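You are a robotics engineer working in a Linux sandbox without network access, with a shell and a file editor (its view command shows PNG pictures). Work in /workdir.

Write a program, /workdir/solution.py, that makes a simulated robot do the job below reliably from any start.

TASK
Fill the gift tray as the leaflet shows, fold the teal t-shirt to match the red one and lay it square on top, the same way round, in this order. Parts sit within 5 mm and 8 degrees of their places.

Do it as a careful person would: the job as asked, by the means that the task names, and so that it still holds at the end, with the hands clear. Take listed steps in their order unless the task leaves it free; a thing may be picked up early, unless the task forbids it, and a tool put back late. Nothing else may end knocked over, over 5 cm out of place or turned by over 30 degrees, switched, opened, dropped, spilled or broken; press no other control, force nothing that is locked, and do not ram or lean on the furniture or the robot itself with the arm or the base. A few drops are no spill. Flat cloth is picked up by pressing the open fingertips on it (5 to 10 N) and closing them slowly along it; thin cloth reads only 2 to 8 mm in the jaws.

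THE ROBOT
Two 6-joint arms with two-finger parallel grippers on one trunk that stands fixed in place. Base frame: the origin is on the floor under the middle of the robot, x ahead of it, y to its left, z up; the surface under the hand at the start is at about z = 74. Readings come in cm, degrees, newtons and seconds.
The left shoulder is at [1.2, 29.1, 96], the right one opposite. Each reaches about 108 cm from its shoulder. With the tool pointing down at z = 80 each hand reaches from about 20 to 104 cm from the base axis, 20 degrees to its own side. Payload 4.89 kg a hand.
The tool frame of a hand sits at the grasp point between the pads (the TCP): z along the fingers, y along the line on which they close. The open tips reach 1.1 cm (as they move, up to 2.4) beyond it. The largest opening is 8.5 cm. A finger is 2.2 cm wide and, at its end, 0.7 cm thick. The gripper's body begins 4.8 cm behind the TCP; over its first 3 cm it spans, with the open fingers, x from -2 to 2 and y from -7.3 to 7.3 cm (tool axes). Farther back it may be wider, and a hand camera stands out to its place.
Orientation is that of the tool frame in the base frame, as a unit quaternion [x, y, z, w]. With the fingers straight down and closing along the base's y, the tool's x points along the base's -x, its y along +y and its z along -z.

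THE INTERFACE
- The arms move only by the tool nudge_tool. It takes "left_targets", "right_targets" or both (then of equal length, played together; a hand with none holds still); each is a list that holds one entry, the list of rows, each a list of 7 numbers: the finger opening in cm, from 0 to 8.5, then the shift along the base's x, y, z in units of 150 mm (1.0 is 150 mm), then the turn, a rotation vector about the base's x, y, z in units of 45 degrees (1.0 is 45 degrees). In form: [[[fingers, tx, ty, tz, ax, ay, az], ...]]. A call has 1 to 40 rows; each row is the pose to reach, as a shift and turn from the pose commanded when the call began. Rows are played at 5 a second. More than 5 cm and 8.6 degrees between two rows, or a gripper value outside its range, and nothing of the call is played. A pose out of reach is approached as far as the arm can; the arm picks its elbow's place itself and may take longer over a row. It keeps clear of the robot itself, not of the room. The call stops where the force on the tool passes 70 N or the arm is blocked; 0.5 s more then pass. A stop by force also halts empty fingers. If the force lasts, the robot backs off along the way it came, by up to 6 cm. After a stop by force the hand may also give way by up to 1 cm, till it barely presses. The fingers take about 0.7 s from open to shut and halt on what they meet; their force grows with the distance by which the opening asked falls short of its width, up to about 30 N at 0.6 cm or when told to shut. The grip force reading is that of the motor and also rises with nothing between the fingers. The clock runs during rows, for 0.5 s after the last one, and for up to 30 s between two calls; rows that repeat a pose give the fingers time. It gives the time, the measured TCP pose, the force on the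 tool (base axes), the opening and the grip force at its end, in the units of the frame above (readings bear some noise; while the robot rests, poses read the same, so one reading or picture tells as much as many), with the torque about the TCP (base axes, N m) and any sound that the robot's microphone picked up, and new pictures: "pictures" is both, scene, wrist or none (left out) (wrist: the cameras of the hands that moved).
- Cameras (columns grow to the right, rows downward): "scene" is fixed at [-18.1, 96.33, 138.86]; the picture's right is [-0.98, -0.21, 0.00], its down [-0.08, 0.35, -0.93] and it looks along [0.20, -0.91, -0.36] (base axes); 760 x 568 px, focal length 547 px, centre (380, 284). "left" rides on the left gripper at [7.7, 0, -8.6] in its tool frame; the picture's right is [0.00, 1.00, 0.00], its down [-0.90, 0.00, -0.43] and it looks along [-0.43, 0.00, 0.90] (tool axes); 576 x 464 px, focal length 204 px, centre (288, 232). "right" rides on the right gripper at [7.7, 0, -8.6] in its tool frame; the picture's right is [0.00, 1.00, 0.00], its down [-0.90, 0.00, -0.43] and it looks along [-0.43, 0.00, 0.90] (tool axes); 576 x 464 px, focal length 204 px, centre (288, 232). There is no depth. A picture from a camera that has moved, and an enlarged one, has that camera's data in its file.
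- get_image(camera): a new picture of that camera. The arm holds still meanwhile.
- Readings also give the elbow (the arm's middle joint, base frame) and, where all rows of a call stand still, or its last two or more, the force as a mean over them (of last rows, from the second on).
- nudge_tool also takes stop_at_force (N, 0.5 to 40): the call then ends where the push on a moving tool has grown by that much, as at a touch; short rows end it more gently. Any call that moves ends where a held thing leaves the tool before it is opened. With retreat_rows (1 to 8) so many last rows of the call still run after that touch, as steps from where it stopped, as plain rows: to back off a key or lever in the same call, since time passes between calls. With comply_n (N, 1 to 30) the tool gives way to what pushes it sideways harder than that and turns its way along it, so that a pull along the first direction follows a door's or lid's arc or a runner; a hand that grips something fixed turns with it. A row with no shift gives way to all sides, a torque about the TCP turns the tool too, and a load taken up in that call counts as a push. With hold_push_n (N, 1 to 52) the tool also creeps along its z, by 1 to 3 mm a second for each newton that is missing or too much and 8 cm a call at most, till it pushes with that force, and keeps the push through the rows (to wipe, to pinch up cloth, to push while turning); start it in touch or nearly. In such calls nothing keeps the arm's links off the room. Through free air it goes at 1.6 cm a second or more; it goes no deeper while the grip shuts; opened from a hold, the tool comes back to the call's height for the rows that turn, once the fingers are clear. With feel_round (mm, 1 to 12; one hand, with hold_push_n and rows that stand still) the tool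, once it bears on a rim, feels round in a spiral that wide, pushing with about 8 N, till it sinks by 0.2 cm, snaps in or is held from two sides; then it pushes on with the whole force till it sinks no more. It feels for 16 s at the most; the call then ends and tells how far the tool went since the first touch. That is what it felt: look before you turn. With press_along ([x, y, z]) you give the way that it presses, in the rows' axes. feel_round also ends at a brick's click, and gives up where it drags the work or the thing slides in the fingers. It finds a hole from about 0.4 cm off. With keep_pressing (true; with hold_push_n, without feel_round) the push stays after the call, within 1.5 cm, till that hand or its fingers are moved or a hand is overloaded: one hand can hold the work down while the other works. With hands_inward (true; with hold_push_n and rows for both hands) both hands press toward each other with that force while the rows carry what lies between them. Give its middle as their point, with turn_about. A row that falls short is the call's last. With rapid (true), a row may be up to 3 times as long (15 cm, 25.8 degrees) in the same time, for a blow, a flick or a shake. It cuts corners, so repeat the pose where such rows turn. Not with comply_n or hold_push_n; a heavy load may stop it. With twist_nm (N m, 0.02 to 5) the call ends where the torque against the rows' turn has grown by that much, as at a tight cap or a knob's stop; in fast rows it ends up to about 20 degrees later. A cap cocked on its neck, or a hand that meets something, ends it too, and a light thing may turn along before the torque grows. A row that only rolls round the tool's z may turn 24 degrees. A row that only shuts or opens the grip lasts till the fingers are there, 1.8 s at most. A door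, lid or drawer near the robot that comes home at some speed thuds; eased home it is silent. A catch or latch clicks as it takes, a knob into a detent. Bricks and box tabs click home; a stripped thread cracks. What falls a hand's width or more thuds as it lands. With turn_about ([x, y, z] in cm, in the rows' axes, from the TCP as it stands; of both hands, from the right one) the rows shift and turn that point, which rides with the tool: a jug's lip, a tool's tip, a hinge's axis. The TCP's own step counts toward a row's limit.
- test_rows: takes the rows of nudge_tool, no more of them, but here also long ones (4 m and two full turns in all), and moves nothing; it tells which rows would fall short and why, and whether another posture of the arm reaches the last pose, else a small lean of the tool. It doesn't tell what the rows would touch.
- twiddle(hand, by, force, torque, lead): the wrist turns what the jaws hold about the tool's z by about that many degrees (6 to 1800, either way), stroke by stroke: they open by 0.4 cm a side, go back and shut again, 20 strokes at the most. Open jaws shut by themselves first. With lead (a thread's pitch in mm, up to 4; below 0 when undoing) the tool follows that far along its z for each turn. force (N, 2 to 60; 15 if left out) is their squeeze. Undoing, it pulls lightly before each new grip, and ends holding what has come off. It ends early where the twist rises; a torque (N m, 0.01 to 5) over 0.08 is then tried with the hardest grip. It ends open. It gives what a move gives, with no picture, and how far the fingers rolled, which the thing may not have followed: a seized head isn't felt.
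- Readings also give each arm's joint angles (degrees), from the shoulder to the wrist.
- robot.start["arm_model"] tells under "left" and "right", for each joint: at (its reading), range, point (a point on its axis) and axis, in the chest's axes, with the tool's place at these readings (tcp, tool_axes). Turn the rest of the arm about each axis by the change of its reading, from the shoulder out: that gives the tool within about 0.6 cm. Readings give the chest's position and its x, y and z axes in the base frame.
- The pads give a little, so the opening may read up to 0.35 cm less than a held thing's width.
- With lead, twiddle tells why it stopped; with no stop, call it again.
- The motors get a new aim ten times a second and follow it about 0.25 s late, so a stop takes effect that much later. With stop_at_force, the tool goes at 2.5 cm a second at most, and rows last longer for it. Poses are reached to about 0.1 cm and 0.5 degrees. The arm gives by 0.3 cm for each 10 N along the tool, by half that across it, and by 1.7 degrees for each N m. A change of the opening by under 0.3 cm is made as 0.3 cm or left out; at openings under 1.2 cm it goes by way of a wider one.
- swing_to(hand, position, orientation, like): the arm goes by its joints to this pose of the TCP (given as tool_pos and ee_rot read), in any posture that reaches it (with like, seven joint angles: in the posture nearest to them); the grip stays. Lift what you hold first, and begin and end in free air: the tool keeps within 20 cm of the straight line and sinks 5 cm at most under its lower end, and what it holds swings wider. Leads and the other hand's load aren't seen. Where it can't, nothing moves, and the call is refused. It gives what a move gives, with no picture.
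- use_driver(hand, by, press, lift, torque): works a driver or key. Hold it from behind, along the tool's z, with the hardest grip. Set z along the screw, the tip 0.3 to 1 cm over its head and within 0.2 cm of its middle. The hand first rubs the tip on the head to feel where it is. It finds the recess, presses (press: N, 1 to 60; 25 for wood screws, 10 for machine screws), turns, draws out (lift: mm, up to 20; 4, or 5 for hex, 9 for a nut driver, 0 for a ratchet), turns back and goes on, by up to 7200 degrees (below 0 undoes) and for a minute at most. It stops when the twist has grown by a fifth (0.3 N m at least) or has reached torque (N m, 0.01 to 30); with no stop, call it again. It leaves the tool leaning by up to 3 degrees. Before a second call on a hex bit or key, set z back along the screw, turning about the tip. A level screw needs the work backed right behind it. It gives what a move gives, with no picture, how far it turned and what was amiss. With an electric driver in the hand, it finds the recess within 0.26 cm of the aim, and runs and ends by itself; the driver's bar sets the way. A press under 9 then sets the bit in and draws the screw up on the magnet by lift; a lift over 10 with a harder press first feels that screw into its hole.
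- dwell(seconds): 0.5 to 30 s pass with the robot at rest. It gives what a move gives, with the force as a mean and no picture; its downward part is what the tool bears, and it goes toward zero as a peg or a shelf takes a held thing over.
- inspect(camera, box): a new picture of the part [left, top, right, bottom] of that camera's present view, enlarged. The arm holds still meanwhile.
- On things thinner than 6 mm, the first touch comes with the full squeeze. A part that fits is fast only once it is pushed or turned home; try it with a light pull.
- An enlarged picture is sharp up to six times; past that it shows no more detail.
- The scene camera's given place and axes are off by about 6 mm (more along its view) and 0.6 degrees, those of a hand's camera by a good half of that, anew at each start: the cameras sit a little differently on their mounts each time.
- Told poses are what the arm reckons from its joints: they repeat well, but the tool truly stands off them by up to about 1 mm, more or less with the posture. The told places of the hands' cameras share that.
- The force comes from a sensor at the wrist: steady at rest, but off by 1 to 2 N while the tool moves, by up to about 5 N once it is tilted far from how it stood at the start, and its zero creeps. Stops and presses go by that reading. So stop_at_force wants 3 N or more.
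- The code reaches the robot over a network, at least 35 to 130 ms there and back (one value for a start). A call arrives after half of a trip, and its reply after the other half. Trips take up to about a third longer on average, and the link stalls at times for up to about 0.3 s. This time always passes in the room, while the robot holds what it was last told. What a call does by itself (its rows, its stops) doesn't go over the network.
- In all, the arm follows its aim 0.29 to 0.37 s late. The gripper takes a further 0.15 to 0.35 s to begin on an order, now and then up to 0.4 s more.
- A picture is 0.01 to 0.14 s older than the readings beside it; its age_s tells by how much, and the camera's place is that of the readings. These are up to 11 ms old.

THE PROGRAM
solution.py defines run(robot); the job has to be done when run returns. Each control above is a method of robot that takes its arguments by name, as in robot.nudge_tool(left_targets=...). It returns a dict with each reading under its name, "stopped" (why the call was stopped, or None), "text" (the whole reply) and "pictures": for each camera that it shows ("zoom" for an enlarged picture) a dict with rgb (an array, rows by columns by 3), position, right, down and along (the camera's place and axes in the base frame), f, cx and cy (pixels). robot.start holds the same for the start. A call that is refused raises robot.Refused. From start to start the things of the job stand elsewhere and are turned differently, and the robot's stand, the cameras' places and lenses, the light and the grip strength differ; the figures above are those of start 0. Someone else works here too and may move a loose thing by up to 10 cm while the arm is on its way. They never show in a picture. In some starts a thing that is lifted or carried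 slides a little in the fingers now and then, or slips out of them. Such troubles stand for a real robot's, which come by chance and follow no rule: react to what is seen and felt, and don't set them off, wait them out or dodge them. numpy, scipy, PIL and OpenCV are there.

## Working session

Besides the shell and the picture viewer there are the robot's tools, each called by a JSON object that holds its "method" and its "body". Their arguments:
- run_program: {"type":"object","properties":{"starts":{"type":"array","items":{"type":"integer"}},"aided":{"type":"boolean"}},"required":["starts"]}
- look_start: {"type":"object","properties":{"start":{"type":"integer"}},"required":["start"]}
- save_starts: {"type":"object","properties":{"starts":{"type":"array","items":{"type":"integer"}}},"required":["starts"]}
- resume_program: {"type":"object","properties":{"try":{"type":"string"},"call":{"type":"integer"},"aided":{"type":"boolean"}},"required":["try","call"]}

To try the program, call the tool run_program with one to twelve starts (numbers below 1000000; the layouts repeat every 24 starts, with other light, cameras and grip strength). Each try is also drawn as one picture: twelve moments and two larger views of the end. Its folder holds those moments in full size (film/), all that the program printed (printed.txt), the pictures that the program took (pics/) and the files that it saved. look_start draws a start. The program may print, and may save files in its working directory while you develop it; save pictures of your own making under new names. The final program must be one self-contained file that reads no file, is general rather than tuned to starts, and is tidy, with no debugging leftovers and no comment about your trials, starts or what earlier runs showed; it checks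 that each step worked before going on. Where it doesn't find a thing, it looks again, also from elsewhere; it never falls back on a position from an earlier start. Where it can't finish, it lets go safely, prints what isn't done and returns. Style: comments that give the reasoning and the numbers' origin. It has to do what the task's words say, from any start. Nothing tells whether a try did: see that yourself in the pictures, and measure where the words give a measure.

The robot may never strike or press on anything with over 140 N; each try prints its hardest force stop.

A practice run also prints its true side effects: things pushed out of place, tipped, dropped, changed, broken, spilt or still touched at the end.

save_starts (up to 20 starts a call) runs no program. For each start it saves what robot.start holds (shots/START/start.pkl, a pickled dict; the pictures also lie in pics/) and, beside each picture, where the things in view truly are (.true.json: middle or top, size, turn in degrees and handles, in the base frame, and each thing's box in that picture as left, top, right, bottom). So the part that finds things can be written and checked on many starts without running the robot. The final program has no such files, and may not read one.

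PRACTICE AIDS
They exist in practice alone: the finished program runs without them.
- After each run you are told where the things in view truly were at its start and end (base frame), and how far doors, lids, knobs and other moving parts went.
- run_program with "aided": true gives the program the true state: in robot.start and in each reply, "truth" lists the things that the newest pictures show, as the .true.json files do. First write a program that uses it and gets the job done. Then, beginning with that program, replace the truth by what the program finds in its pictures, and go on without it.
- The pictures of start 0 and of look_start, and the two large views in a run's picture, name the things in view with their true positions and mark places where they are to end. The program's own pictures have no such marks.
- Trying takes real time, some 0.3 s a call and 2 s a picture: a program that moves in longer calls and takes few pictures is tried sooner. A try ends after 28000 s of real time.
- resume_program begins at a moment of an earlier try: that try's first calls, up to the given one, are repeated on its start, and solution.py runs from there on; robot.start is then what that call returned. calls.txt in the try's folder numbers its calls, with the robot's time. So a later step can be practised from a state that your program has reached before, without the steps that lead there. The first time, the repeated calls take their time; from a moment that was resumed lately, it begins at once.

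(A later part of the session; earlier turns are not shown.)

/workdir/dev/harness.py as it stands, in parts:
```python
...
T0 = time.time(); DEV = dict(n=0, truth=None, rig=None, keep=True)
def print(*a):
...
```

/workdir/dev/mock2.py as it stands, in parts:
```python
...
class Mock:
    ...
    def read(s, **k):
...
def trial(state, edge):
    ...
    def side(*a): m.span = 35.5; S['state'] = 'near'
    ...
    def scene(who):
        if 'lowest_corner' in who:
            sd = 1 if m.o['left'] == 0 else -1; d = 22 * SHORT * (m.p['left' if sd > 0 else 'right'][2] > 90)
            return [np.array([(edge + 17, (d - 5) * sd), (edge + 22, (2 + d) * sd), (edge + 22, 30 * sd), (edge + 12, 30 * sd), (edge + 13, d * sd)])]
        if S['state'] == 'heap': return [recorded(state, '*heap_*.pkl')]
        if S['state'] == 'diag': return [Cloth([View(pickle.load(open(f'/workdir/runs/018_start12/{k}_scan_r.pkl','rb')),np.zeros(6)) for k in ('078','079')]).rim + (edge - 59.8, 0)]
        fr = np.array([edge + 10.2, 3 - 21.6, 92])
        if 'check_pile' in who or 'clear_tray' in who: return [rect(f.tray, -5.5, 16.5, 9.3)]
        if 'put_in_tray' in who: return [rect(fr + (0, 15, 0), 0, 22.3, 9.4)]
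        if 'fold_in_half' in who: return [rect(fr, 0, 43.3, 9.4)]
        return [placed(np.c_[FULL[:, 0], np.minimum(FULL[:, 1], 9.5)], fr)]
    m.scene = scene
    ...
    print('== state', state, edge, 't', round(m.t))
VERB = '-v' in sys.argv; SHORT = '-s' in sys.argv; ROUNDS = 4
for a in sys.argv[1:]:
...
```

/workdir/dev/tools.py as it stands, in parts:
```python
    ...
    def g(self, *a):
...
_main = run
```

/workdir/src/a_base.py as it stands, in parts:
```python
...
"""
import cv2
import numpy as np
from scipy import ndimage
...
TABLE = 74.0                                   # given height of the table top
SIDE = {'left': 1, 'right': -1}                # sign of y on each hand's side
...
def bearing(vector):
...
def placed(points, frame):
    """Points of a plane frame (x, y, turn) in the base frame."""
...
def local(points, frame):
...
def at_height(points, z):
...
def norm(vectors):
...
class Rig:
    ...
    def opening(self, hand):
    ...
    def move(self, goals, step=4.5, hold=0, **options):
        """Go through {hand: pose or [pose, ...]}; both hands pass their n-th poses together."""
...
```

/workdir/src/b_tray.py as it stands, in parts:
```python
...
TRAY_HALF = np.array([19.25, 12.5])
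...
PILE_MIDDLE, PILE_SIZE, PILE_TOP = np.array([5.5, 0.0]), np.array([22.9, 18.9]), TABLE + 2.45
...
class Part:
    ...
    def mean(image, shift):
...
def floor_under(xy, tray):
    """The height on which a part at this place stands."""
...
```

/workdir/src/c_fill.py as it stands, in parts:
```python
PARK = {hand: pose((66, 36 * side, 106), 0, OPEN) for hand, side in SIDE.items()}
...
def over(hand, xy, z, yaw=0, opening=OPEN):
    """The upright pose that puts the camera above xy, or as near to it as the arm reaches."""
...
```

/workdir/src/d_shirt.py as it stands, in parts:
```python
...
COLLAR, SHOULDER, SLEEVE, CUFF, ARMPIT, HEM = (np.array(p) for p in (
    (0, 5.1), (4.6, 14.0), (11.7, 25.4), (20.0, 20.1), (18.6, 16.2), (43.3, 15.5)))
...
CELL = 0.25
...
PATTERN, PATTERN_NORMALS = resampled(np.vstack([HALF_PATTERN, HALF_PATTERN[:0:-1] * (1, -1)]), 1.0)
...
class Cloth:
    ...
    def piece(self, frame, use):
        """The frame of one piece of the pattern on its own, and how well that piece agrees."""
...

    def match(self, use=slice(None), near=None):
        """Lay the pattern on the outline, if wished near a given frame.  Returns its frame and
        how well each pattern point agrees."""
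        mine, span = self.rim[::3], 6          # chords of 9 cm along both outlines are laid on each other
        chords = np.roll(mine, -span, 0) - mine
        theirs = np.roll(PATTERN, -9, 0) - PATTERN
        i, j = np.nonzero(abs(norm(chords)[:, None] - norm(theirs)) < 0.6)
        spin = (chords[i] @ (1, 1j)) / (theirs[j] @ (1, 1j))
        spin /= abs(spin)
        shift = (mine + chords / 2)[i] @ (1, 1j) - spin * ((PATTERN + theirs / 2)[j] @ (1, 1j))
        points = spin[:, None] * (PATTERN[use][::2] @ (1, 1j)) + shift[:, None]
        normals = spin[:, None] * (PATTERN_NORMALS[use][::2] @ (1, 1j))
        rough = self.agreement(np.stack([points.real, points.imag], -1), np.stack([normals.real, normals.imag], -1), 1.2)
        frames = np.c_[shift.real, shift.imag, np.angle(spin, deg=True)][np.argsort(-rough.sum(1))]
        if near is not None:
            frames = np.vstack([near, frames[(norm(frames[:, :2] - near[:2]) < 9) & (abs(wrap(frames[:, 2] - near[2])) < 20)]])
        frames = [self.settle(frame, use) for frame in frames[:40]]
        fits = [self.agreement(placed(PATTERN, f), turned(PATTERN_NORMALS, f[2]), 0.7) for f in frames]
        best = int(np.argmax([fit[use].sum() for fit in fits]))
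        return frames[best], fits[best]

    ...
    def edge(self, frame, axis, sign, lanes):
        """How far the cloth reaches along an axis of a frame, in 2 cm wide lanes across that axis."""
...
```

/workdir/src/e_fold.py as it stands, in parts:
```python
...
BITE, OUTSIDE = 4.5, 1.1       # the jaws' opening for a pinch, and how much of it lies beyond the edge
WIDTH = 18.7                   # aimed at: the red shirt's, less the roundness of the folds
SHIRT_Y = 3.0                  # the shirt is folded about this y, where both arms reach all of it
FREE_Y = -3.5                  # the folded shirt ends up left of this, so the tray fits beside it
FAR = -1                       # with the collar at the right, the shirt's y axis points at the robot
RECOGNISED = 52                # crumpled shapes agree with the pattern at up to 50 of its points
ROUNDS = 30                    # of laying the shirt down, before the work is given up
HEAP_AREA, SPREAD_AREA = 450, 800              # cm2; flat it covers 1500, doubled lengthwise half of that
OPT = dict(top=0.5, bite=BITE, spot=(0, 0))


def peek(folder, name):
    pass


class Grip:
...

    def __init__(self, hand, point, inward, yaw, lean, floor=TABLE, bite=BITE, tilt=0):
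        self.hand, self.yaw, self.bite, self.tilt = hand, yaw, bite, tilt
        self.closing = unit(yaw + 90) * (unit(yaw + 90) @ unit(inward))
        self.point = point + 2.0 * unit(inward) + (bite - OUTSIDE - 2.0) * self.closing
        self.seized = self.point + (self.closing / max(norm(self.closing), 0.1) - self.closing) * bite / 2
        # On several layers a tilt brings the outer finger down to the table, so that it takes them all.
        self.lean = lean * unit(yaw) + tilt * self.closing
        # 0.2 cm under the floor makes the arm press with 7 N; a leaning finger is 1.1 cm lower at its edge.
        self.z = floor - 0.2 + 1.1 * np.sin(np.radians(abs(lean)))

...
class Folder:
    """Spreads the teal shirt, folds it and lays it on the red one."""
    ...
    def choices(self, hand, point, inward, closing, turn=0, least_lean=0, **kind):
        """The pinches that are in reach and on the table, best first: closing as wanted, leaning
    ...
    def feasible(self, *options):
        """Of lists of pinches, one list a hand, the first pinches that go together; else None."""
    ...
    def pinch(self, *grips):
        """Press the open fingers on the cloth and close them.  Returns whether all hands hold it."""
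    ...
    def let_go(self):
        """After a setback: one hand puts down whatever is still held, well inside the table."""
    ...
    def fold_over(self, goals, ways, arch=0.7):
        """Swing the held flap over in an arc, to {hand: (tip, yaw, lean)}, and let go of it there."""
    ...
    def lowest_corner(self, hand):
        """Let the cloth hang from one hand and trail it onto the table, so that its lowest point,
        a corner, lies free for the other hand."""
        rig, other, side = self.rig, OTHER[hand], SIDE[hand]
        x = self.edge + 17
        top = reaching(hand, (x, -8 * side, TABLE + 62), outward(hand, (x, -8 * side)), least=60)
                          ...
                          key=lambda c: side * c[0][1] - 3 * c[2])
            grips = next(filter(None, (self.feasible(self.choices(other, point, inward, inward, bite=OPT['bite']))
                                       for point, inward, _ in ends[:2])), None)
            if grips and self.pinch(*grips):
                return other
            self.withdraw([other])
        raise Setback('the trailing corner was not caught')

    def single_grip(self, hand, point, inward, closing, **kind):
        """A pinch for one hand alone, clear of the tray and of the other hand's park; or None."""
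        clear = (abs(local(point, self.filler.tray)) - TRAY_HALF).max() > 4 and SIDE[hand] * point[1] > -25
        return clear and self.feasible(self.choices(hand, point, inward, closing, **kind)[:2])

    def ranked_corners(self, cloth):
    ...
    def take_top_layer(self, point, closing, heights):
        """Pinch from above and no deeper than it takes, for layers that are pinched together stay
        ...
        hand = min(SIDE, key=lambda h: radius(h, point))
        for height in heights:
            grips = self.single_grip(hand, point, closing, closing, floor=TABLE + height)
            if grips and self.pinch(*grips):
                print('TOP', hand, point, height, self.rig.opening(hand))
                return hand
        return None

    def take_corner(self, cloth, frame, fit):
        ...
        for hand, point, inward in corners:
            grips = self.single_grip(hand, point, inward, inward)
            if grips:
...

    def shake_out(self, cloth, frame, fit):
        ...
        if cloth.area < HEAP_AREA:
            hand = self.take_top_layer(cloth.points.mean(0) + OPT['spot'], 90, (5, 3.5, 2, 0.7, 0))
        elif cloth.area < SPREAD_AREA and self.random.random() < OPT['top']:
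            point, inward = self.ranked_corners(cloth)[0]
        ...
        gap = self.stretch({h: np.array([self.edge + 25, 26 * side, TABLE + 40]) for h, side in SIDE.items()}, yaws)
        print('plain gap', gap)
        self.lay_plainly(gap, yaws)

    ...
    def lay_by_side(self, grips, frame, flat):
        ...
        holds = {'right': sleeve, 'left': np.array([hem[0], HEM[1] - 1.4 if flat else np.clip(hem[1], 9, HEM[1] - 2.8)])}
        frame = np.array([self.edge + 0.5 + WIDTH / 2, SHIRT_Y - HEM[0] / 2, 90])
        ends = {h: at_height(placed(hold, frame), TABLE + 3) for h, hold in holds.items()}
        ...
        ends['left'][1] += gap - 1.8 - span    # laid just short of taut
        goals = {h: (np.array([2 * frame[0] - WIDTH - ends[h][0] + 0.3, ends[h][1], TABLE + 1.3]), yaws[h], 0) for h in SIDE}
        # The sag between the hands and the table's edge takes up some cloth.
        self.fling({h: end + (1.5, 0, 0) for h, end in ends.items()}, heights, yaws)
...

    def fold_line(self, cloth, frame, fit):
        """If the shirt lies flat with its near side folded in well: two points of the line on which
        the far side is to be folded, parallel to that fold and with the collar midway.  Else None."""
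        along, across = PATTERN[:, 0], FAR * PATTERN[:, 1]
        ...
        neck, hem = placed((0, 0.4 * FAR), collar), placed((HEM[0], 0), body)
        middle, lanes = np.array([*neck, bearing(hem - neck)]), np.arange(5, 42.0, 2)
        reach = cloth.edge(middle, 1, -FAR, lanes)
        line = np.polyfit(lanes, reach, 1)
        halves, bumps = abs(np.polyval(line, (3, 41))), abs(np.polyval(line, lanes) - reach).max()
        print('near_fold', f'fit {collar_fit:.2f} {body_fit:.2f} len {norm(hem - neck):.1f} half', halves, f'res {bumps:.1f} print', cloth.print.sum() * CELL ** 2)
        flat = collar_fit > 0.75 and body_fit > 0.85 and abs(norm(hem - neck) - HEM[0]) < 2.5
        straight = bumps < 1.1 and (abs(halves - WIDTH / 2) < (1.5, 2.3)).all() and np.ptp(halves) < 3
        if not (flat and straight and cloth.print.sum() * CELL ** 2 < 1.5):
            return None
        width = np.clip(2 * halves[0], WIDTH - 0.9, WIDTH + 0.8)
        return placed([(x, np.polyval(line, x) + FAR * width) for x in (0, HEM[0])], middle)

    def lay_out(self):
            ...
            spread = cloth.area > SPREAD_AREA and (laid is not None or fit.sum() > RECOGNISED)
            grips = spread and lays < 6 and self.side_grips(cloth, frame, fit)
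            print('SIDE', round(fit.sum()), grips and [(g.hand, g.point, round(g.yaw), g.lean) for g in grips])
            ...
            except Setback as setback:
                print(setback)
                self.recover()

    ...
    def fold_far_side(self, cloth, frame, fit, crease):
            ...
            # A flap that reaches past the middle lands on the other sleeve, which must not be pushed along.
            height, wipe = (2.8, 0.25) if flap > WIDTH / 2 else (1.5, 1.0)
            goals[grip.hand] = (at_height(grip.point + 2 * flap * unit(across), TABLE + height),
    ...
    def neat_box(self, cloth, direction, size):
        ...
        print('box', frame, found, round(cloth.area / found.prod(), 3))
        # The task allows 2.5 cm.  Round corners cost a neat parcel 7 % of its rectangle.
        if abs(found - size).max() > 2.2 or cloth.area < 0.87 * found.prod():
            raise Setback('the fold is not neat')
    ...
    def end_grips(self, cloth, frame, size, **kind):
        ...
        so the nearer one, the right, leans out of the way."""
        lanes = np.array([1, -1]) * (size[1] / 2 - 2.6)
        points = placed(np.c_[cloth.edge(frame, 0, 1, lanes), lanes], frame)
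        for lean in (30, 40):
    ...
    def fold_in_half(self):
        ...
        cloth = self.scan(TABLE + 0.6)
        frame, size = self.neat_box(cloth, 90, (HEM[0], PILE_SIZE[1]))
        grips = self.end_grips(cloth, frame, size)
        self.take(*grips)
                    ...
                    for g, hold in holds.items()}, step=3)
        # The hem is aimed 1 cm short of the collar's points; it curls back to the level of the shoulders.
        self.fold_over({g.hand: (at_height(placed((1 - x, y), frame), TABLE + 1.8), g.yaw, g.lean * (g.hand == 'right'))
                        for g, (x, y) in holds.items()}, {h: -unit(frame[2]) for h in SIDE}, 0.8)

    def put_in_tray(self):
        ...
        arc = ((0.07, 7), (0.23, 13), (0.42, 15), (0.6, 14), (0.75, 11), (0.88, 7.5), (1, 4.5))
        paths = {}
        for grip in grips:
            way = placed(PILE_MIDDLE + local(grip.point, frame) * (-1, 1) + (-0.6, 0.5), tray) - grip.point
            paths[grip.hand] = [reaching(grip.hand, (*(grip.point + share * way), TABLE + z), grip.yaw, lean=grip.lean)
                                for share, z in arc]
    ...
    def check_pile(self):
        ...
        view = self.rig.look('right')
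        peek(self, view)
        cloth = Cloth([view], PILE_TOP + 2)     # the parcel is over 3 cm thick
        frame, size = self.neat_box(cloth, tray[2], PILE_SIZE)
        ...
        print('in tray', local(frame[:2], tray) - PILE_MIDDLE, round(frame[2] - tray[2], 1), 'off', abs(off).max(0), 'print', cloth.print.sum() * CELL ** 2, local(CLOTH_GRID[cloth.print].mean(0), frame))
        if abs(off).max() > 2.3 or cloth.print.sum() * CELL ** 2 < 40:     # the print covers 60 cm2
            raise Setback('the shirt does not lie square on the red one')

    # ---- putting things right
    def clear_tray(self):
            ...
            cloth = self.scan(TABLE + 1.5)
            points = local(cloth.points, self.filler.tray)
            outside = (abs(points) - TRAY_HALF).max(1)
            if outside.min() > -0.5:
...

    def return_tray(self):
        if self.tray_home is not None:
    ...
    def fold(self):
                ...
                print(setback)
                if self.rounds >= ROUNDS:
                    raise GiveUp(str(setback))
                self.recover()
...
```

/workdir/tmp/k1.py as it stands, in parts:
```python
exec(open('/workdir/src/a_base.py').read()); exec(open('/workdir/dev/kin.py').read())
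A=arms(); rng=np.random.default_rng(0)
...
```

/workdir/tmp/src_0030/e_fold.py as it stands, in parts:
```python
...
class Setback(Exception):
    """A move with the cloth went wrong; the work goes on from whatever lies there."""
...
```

View /workdir/tmp/m2.png

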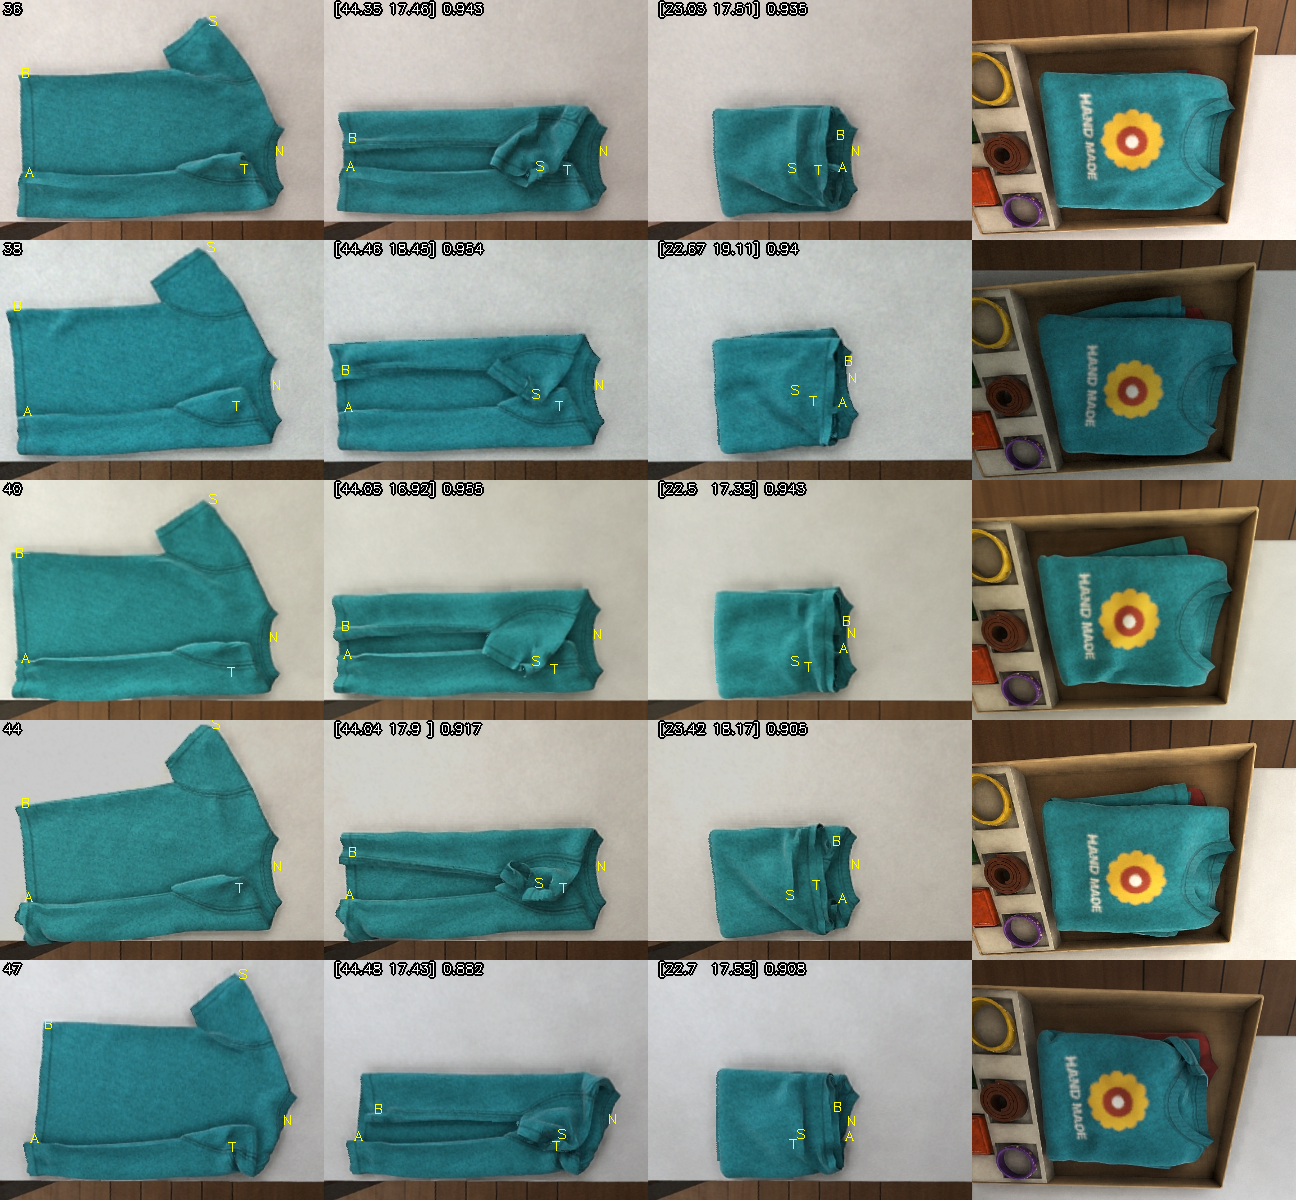

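```bash
cd /workdir; rm -rf tmp/src_023; cp -r src tmp/src_023; cat > tmp/ed.py <<'E'
import re
p='/workdir/src/e_fold.py'; s=open(p).read()
def rep(a,b):
    global s
    assert s.count(a)==1,(s.count(a),a); s=s.replace(a,b)
rep('''WIDTH = 18.7                   # aimed at: the red shirt's, less the roundness of the folds
''','''# The strip's width at the shoulders and at the hem.  Folded in half it is as wide as the red
# shirt, and the taper hides the lower half under the upper one even if they lie a little askew.
WIDTHS = np.array([19.6, 17.2])
''')
rep('''ROUNDS = 30                    # of laying the shirt down, before the work is given up
HEAP_AREA, SPREAD_AREA = 450, 800              # cm2; flat it covers 1500, doubled lengthwise half of that
OPT = dict(top=0.5, bite=BITE, spot=(0, 0))


def peek(folder, name):
    pass
''','''ROUNDS = 36                    # of laying the shirt down, before the work is given up
HEAP_AREA, SPREAD_AREA = 450, 700              # cm2; flat it covers 1500, doubled half of that
''')
rep('''lean, floor=TABLE, bite=BITE, tilt=0):
        self.hand, self.yaw, self.bite, self.tilt = hand, yaw, bite, tilt''','''lean, floor=TABLE, tilt=0):
        self.hand, self.yaw, self.tilt = hand, yaw, tilt''')
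s=s.replace('(bite - OUTSIDE','(BITE - OUTSIDE').replace('* bite / 2','* BITE / 2').replace('self.bite','BITE').replace('g.bite','BITE')
rep(", bite=OPT['bite']))",'))')
rep('''            if grips and self.pinch(*grips):
                print('TOP', hand, point, height, self.rig.opening(hand))
''','''            if grips and self.pinch(*grips) and self.rig.opening(hand) > 0.17:     # a doubled layer reads 0.2
                print('TOP', hand, point, height, self.rig.opening(hand))  # DEV
''')
rep("cloth.points.mean(0) + OPT['spot'], 90","cloth.points.mean(0), 90")
rep("elif cloth.area < SPREAD_AREA and self.random.random() < OPT['top']:","elif fit.sum() < RECOGNISED and self.random.random() < 0.3:      # a tangle may outlast holds at its corners")
rep("self.edge + 0.5 + WIDTH / 2, SHIRT_Y","self.edge + 0.5 + WIDTHS[0] / 2, SHIRT_Y")
rep('''        goals = {h: (np.array([2 * frame[0] - WIDTH - ends[h][0] + 0.3, ends[h][1], TABLE + 1.3]), yaws[h], 0) for h in SIDE}
''','''        # Each hold is mirrored in the crease, less the 0.8 cm of cloth that the fold's roundness takes.
        goals = {h: (np.array([2 * frame[0] - width - ends[h][0] - 0.8, ends[h][1], TABLE + 1.3]), yaws[h], 0)
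                 for h, width in zip(('right', 'left'), WIDTHS)}
''')
rep('''the far side is to be folded, parallel to that fold and with the collar midway.  Else None."""''','''the far side is to be folded, so that the collar lies midway between the folds.  Else None."""''')
rep('''        flat = collar_fit > 0.75 and body_fit > 0.85 and abs(norm(hem - neck) - HEM[0]) < 2.5
        straight = bumps < 1.1 and (abs(halves - WIDTH / 2) < (1.5, 2.3)).all() and np.ptp(halves) < 3
''','''        flat = collar_fit > 0.8 and body_fit > 0.85 and abs(norm(hem - neck) - HEM[0]) < 2.5
        errors = halves - WIDTHS / 2
        straight = bumps < 1.1 and (abs(errors) < (1.4, 2.0)).all() and np.ptp(errors) < 2.2
''')
rep('''        width = np.clip(2 * halves[0], WIDTH - 0.9, WIDTH + 0.8)
        return placed([(x, np.polyval(line, x) + FAR * width) for x in (0, HEM[0])], middle)''','''        # The flap draws the fold about 1 cm inward as it comes over.
        widths = WIDTHS + np.clip(2 * errors[0], -0.8, 0.5) + 1.0
        return placed([(x, np.polyval(line, x) + FAR * width) for x, width in zip(ends, widths)], middle)''')
rep('''middle, lanes = np.array([*neck, bearing(hem - neck)]), np.arange(5, 42.0, 2)''','''middle, lanes, ends = np.array([*neck, bearing(hem - neck)]), np.arange(5, 42.0, 2), (3, 41)''')
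rep("np.polyval(line, (3, 41))","np.polyval(line, ends)")
rep("lays < 6","lays < 8")
rep("flap > WIDTH / 2","flap > WIDTHS[0] / 2")
rep('''        # The task allows 2.5 cm.  Round corners cost a neat parcel 7 % of its rectangle.
        if abs(found - size).max() > 2.2 or cloth.area < 0.87 * found.prod():''','''        # The task allows 2.5 cm.  Round corners and the taper cost up to 12 % of the rectangle.
        if abs(found - size).max() > 2.2 or cloth.area < 0.84 * found.prod():''')
rep('''        lanes = np.array([1, -1]) * (size[1] / 2 - 2.6)
''','''        sides = np.concatenate([cloth.edge(frame, 1, sign, [size[0] / 2 - 3]) for sign in (1, -1)])
        lanes = sides.mean() + np.array([1, -1]) * max(np.ptp(sides) / 2 - 2.6, 5.9)
''')
rep('''(HEM[0], PILE_SIZE[1]))
''','''(HEM[0], WIDTHS[0]))
        if cloth.collar_offset(placed((-size[0] / 2, 0), frame), frame[2]) > 2:
            raise Setback('the collar does not lie flat in the middle')
''')
rep('''it curls back to the level of the shoulders.
        self.fold_over({g.hand: (at_height(placed((1 - x, y), frame)''','''it curls back to the level of the
        # shoulders.  Turning the parcel over will shift it 0.5 cm towards the leaning hand.
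        self.fold_over({g.hand: (at_height(placed((1 - x, y - 0.5), frame)''')
rep('''        paths = {}
        for grip in grips:
            way = placed(PILE_MIDDLE + local(grip.point, frame) * (-1, 1) + (-0.6, 0.5), tray) - grip.point
''','''        # The trailing end lags behind and to the right, so the aim is that much farther on and to the left.
        aim, paths = np.array([*placed(PILE_MIDDLE + (-0.6, 0.8), tray), tray[2] + 2]), {}
        for grip in grips:
            way = placed(local(grip.point, frame) * (-1, 1), aim) - grip.point
''')
rep("        peek(self, view)\n","        peek(self, view)  # DEV\n")
rep('''        if abs(off).max() > 2.3 or cloth.print.sum() * CELL ** 2 < 40:     # the print covers 60 cm2
            raise Setback('the shirt does not lie square on the red one')
''','''        # A hem that sticks out makes a step in a side.  It lies lower, so 1.5 cm look like 1.25.
        sides = [abs(cloth.edge(frame, 1, sign, np.arange(2 - size[0] / 2, size[0] / 2 - 2.4))) for sign in (1, -1)]
        step = max(abs(side[2:] - side[:-2]).max() for side in sides)
        collar = cloth.collar_offset(placed((size[0] / 2, 0), frame), frame[2] + 180)
        print('step', step, 'collar', collar)  # DEV
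        if abs(off).max() > 2.2 or step > 1.25 or cloth.area < 0.89 * size.prod():
            raise Setback('the shirt does not lie neat and square on the red one')
        if collar > 1.7 or cloth.print.sum() * CELL ** 2 < 40:             # the print covers 60 cm2
            raise Setback('the collar does not show in the middle on top')
''')
rep('''                if self.rounds >= ROUNDS:
''','''                if self.rounds > ROUNDS - 7:   # too few are left for a new start
''')
for k in ("FIRST","plain gap","far tip","gap","print","near_fold","SIDE","far","box","in tray"):
    s,n=re.subn(r"(?m)^(\s*print\('%s',.*)$"%k,r"\1  # DEV",s); assert n==1,k
s=s.replace("print(setback)\n","print(setback)  # DEV\n")
open(p,'w').write(s)
p='/workdir/src/d_shirt.py'; s=open(p).read()
rep('''    def match(self,''','''    def collar_offset(self, end, inward):
        """How far the collar lies beside the middle of an end of the folded shirt; endless if it is rumpled."""
        frame = np.array([*end, inward])
        collar, fit = max((self.piece(np.array([*placed((0, y), frame), inward + turn]), PATTERN[:, 0] < 2.5)
                           for y in (-1.5, 0, 1.5) for turn in (-6, 0, 6)), key=lambda found: found[1])
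        print('collar fit', round(fit, 2), local(collar[:2], frame))  # DEV
        return abs(local(collar[:2], frame)[1]) if fit > 0.62 else np.inf   # the side folds take a quarter of it

    def match(self,''')
open(p,'w').write(s)
E
python3 tmp/ed.py && cat > dev/p9.py <<'E'
OPT = dict(limit=4700)
_check = Folder.check_pile
def check_pile(self):
    _check(self); print('ACCEPTED', time.time() - T0)
    if time.time() - T0 < 4300: raise Setback('dev forced redo')
Folder.check_pile = check_pile
def run(robot):
    print('OPT', OPT)
    _main(robot); print('END')
E
cat build.sh; cat dev/tools.py | head -5; sed -i "s/^VERB = /OPT = {}; peek = lambda *a: None; VERB = /; s/if 'fold_in_half' in who: return \[rect(fr, 0, 43.3, 9.4)\]/if 'fold_in_half' in who: return [placed(np.c_[FULL[:, 0], np.clip(FULL[:, 1], -9.9 + FULL[:, 0] * .03, 9.9 - FULL[:, 0] * .03)], fr)]/; s/np.minimum(FULL\[:, 1\], 9.5)/np.minimum(FULL[:, 1], 9.9 - FULL[:, 0] * .03)/; s/ROUNDS = 4$/ROUNDS = 9/" dev/mock2.py; python3 dev/mock2.py 0 2>&1 | cut -c1-200 | head -50
```

```text
#!/bin/sh
cd /workdir; cat src/*.py dev/tools.py dev/$1.py dev/harness.py > solution.py; python3 -c "exec(open('solution.py').read())" && echo built


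def peek(folder, view):
    folder.rig.zoom('right', view, ring(placed(PILE_MIDDLE, folder.filler.tray), 16, PILE_TOP))
_scan = Folder.scan
SIDE 35 False
TOP right [ 92.4 -15.8] 5 0.3
plain gap 53.181039011665334
far tip [105.5 -18.7]
SIDE 68 [('right', array([92.8, -0.1]), -25, array([ 22.7, -10.5])), ('left', array([67.6, 17.7]), -40, array([0., 0.]))]
gap 35.3 span 31.3 {'right': array([ 8.8, 16.2]), 'left': array([39.9, 12.7])} False
print 20
near_fold fit 1.00 1.00 len 43.2 half [10.2  8.6] res 0.0 print 0.3125
far [('right', array([96.4, -5. ]), 64, array([11.1, 22.4])), ('left', array([86.3, 23.7]), -86, array([ 0., -0.]))]
box [73.9  3.1 92.2] [42.9 19.4] 0.921
collar fit 0.74 [-0.1 -0.4]
box [74.3  7.4 92.7] [22.4 18.8] 0.988
box [74.3  7.4 92.7] [22.4 18.8] 0.988
box [ 75.4 -20.   92.3] [19.7 16.7] 1.002
the fold is not neat
SIDE 99 [('right', array([91.5, -8.5]), 92, array([-0.5, 15. ])), ('left', array([86.3, 23.7]), -88, array([ 0., -0.]))]
gap 35.2 span 32.6 {'right': array([ 9.5, 16.2]), 'left': array([41.9, 12.4])} False
print 0
near_fold fit 1.00 1.00 len 43.2 half [10.2  8.6] res 0.0 print 0.3125
far [('right', array([96.4, -5. ]), 64, array([11.1, 22.4])), ('left', array([86.3, 23.7]), -86, array([ 0., -0.]))]
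box [73.9  3.1 92.2] [42.9 19.4] 0.921
collar fit 0.74 [-0.1 -0.4]
box [74.3  7.4 92.7] [22.4 18.8] 0.988
box [74.3  7.4 92.7] [22.4 18.8] 0.988
box [ 75.4 -20.   92.3] [19.7 16.7] 1.002
the fold is not neat
ENDED the fold is not neat
== state 0 64.5 t 347
SIDE 34 False
TOP right [ 92.4 -15.8] 5 0.3
plain gap 53.181058521896446
far tip [105.4 -18.6]
SIDE 70 [('right', array([87.7, -0.2]), -40, array([ 7.6, -6.5])), ('left', array([62.9, 17.6]), -40, array([0., 0.]))]
gap 35.1 span 30.7 {'right': array([ 9.4, 16.5]), 'left': array([39.9, 12.7])} False
print 18
near_fold fit 1.00 1.00 len 43.1 half [10.2  8.5] res 0.0 print 0.125
far [('right', array([91.5, -5.3]), 79, array([ 3. , 14.7])), ('left', array([81.4, 23.7]), -86, array([ 0., -0.]))]
box [69.1  3.1 92.1] [42.9 19.5] 0.917
collar fit 0.71 [-0.1 -0. ]
box [69.5  7.3 92.2] [22.2 18.7] 0.998
box [69.5  7.3 92.2] [22.2 18.7] 0.998
box [ 70.5 -20.   92.1] [19.7 16.7] 0.996
the fold is not neat
SIDE 98 [('right', array([86.7, -8.5]), 92, array([-0.,  0.])), ('left', array([81.4, 23.8]), -88, array([ 0., -0.]))]
gap 35.2 span 32.7 {'right': array([ 9.4, 16.1]), 'left': array([41.9, 12.4])} False
print 0
near_fold fit 1.00 1.00 len 43.1 half [10.2  8.5] res 0.0 print 0.125
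far [('right', array([91.5, -5.3]), 79, array([ 3. , 14.7])), ('left', array([81.4, 23.7]), -86, array([ 0., -0.]))]
box [69.1  3.1 92.1] [42.9 19.5] 0.917
collar fit 0.71 [-0.1 -0. ]
```

```bash
cd /workdir; cat > tmp/ed.py <<'E'
import re
p='/workdir/src/e_fold.py'; s=open(p).read()
def rep(a,b):
    global s
    assert s.count(a)==1,(s.count(a),a); s=s.replace(a,b)
rep('''    def single_grip(self, hand, point, inward, closing, **kind):
        """A pinch for one hand alone, clear of the tray and of the other hand's park; or None."""
        clear = (abs(local(point, self.filler.tray)) - TRAY_HALF).max() > 4 and SIDE[hand] * point[1] > -25
        return clear and self.feasible(self.choices(hand, point, inward, closing, **kind)[:2])
''','''    def firm_floor(self, points):
        """How far points lie inside the floors that bear a pinch: the red shirt, and the table beside the tray."""
        points = local(points, self.filler.tray)
        return np.maximum((PILE_SIZE / 2 - abs(points - PILE_MIDDLE)).min(-1), (abs(points) - TRAY_HALF).max(-1) - 1)

    def single_grip(self, hand, point, inward, height=0):
        """A pinch for one hand alone, clear of the tray's walls and of the other hand's park; or None."""
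        floor = floor_under(point, self.filler.tray) + height
        clear = self.firm_floor(point) > 3 and SIDE[hand] * point[1] > -25
        return clear and self.feasible(self.choices(hand, point, inward, inward, floor=floor)[:2])
''')
rep('''            grips = self.single_grip(hand, point, closing, closing, floor=TABLE + height)
            if grips and self.pinch(*grips) and self.rig.opening(hand) > 0.17:     # a doubled layer reads 0.2
                print('TOP', hand, point, height, self.rig.opening(hand))  # DEV
                return hand
        return None
''','''            grips = self.single_grip(hand, point, closing, height)
            # A doubled layer reads 0.2; a thinner bite slips out.
            if grips and self.pinch(*grips) and (self.rig.opening(hand) > 0.17 or height == 0):
                print('TOP', hand, point, height, self.rig.opening(hand))  # DEV
                return hand
        self.let_go()
        return None
''')
rep("self.single_grip(hand, point, inward, inward)","self.single_grip(hand, point, inward)")
a=s.index("            points = local(cloth.points, self.filler.tray)\n            outside"); b=s.index("    def return_tray")
s=s[:a]+'''            if (abs(local(cloth.points, self.filler.tray)) - TRAY_HALF).max(1).min() > -0.5:
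                return
            # The fingers need a firm floor and cloth all round.
            room = np.minimum(self.firm_floor(cloth.points), cloth.tree.query(cloth.points)[0] + 2)
            self.rig.move(PARK)
            with suppress(Setback):
                self.take_top_layer(cloth.points[np.argmax(room)], 0, (2.4, 1.2, 0))
            self.let_go()

'''+s[b:]
open(p,'w').write(s)
p='/workdir/src/a_base.py'; s=open(p).read()
rep("import cv2\n","from contextlib import suppress\n\nimport cv2\n")
open(p,'w').write(s)
E
python3 tmp/ed.py; python3 dev/mock2.py 0 2>&1 | cut -c1-200 | head -18; grep -h "pinch<take<put_in" runs/023_start3[678]/log.txt | cut -c1-220; python3 dev/mock2.py 0 -v 2>&1 | grep -A22 'the fold is not neat' | head -40 | cut -c1-200
```

```text
SIDE 35 False
TOP right [ 92.4 -15.8] 5 0.3
plain gap 53.181039011665334
far tip [105.5 -18.7]
SIDE 68 [('right', array([92.8, -0.1]), -25, array([ 22.7, -10.5])), ('left', array([67.6, 17.7]), -40, array([0., 0.]))]
gap 35.3 span 31.3 {'right': array([ 8.8, 16.2]), 'left': array([39.9, 12.7])} False
print 20
near_fold fit 1.00 1.00 len 43.2 half [10.2  8.6] res 0.0 print 0.3125
far [('right', array([96.4, -5. ]), 64, array([11.1, 22.4])), ('left', array([86.3, 23.7]), -86, array([ 0., -0.]))]
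box [73.9  3.1 92.2] [42.9 19.4] 0.921
collar fit 0.74 [-0.1 -0.4]
box [74.3  7.4 92.7] [22.4 18.8] 0.988
box [74.3  7.4 92.7] [22.4 18.8] 0.988
box [ 75.4 -20.   92.3] [19.7 16.7] 1.002
the fold is not neat
TOP right [ 75.5 -18.2] 2.4 0.3
TOP right [ 75.5 -18.2] 2.4 0.3
TOP right [ 75.5 -18.2] 2.4 0.3
#274 t425.2 r2686 pinch<take<put_in_tray<fold | l [75.9, 17.6, 76.7] F[-1.2, -0.5, 11.2] o4.61 g3.0 | r [62.4, 16.5, 76.8] F[-1.8, -1.4, 8.3] o4.55 g1.7 
#275 t426.9 r2719 pinch<take<put_in_tray<fold | l [76.1, 15.6, 77.0] F[-1.4, 5.2, 14.3] o0.64 g36.6 | r [62.4, 14.4, 77.2] F[-1.3, 3.6, 11.0] o0.61 g37.1 
#324 t525.8 r3722 pinch<take<put_in_tray<fold | l [77.7, 16.9, 76.7] F[-2.2, -0.2, 10.4] o4.62 g2.4 | r [61.7, 17.2, 76.9] F[-1.6, -2.2, 7.6] o4.59 g1.3 
#325 t528.3 r3752 pinch<take<put_in_tray<fold | l [77.8, 14.8, 77.0] F[0.2, 0.5, 14.3] o0.78 g18.2 | r [61.6, 15.1, 77.2] F[-2.3, 0.4, 8.4] o0.52 g27.1 
#252 t395.0 r2513 pinch<take<put_in_tray<fold | l [77.8, 17.8, 76.7] F[-0.8, -0.3, 10.0] o4.59 g2.1 | r [62.7, 16.8, 76.9] F[-0.6, -0.3, 8.5] o4.59 g2.0 
#253 t396.7 r2540 pinch<take<put_in_tray<fold | l [78.1, 15.8, 77.1] F[0.1, 3.9, 14.3] o0.59 g32.5 | r [62.8, 14.7, 77.0] F[-0.1, 2.1, 8.5] o0.41 g32.9 
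the fold is not neat
   t148 ['recover', 'let_go', 'move'] rows 3 spare 7.3 near 58 cam 38 [ 66.   36.  106.5] [ 81.3 -20.  103.5]
   t150 ['let_go', 'withdraw', 'move'] rows 4 spare 22.0 near 58 cam 41 [ 66.  36. 106.]
   t152 ['let_go', 'withdraw', 'move'] rows 7 spare 8.2 near 58 cam 41 [ 66. -36. 106.]
   t154 ['clear_tray', 'scan', 'move'] rows 9 spare 1.2 near 42 cam 41 [ 66.  36. 106.] [ 81.4  -3.  108.2]
   t155 ['clear_tray', 'scan', 'move'] rows 2 spare 3.0 near 46 cam 41 [ 66.  36. 106.] [ 85.2 -10.1 111.1]
   t157 ['recover', 'clear_tray', 'move'] rows 8 spare 7.0 near 52 cam 41 [ 66.  36. 106.] [ 66. -36. 106.]
   t161 ['take_top_layer', 'pinch', 'move'] rows 14 spare 16.4 near 58 cam 15 [ 76.7 -18.2  80.9]
   t162 ['take_top_layer', 'pinch', 'move'] rows 5 spare 15.5 near 61 cam 16 [ 78.9 -18.2  81.2]
TOP right [ 75.5 -18.2] 2.4 0.3
   t163 ['clear_tray', 'let_go', 'move'] rows 3 spare 21.8 near 61 cam 41 [ 66.   36.  106.5]
   t165 ['let_go', 'withdraw', 'move'] rows 4 spare 22.0 near 61 cam 41 [ 66.  36. 106.]
   t173 ['let_go', 'put_down', 'move'] rows 39 spare 0.9 near 27 cam 12 [79.1 21.6 79.4]
   t175 ['put_down', 'release', 'move'] rows 7 spare 0.8 near 25 cam 12 [78.8 25.9 87.2]
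   t179 ['let_go', 'withdraw', 'move'] rows 16 spare 2.9 near 21 cam 22 [ 66. -36. 106.]
   t181 ['clear_tray', 'scan', 'move'] rows 9 spare 1.2 near 42 cam 41 [ 66.  36. 106.] [ 81.4  -3.  108.2]
   t182 ['clear_tray', 'scan', 'move'] rows 2 spare 3.0 near 46 cam 41 [ 66.  36. 106.] [ 85.2 -10.1 111.1]
   t185 ['recover', 'clear_tray', 'move'] rows 8 spare 7.0 near 52 cam 41 [ 66.  36. 106.] [ 66. -36. 106.]
   t188 ['take_top_layer', 'pinch', 'move'] rows 14 spare 16.4 near 58 cam 15 [ 76.7 -18.2  80.9]
   t190 ['take_top_layer', 'pinch', 'move'] rows 5 spare 15.5 near 61 cam 16 [ 78.9 -18.2  81.2]
TOP right [ 75.5 -18.2] 2.4 0.3
   t191 ['clear_tray', 'let_go', 'move'] rows 3 spare 21.8 near 61 cam 41 [ 66.   36.  106.5]
   t192 ['let_go', 'withdraw', 'move'] rows 4 spare 22.0 near 61 cam 41 [ 66.  36. 106.]
--
the fold is not neat
ENDED the fold is not neat
== state 0 64.5 t 346
```

```bash
cd /workdir; ./build.sh p9
```

```text
built
```

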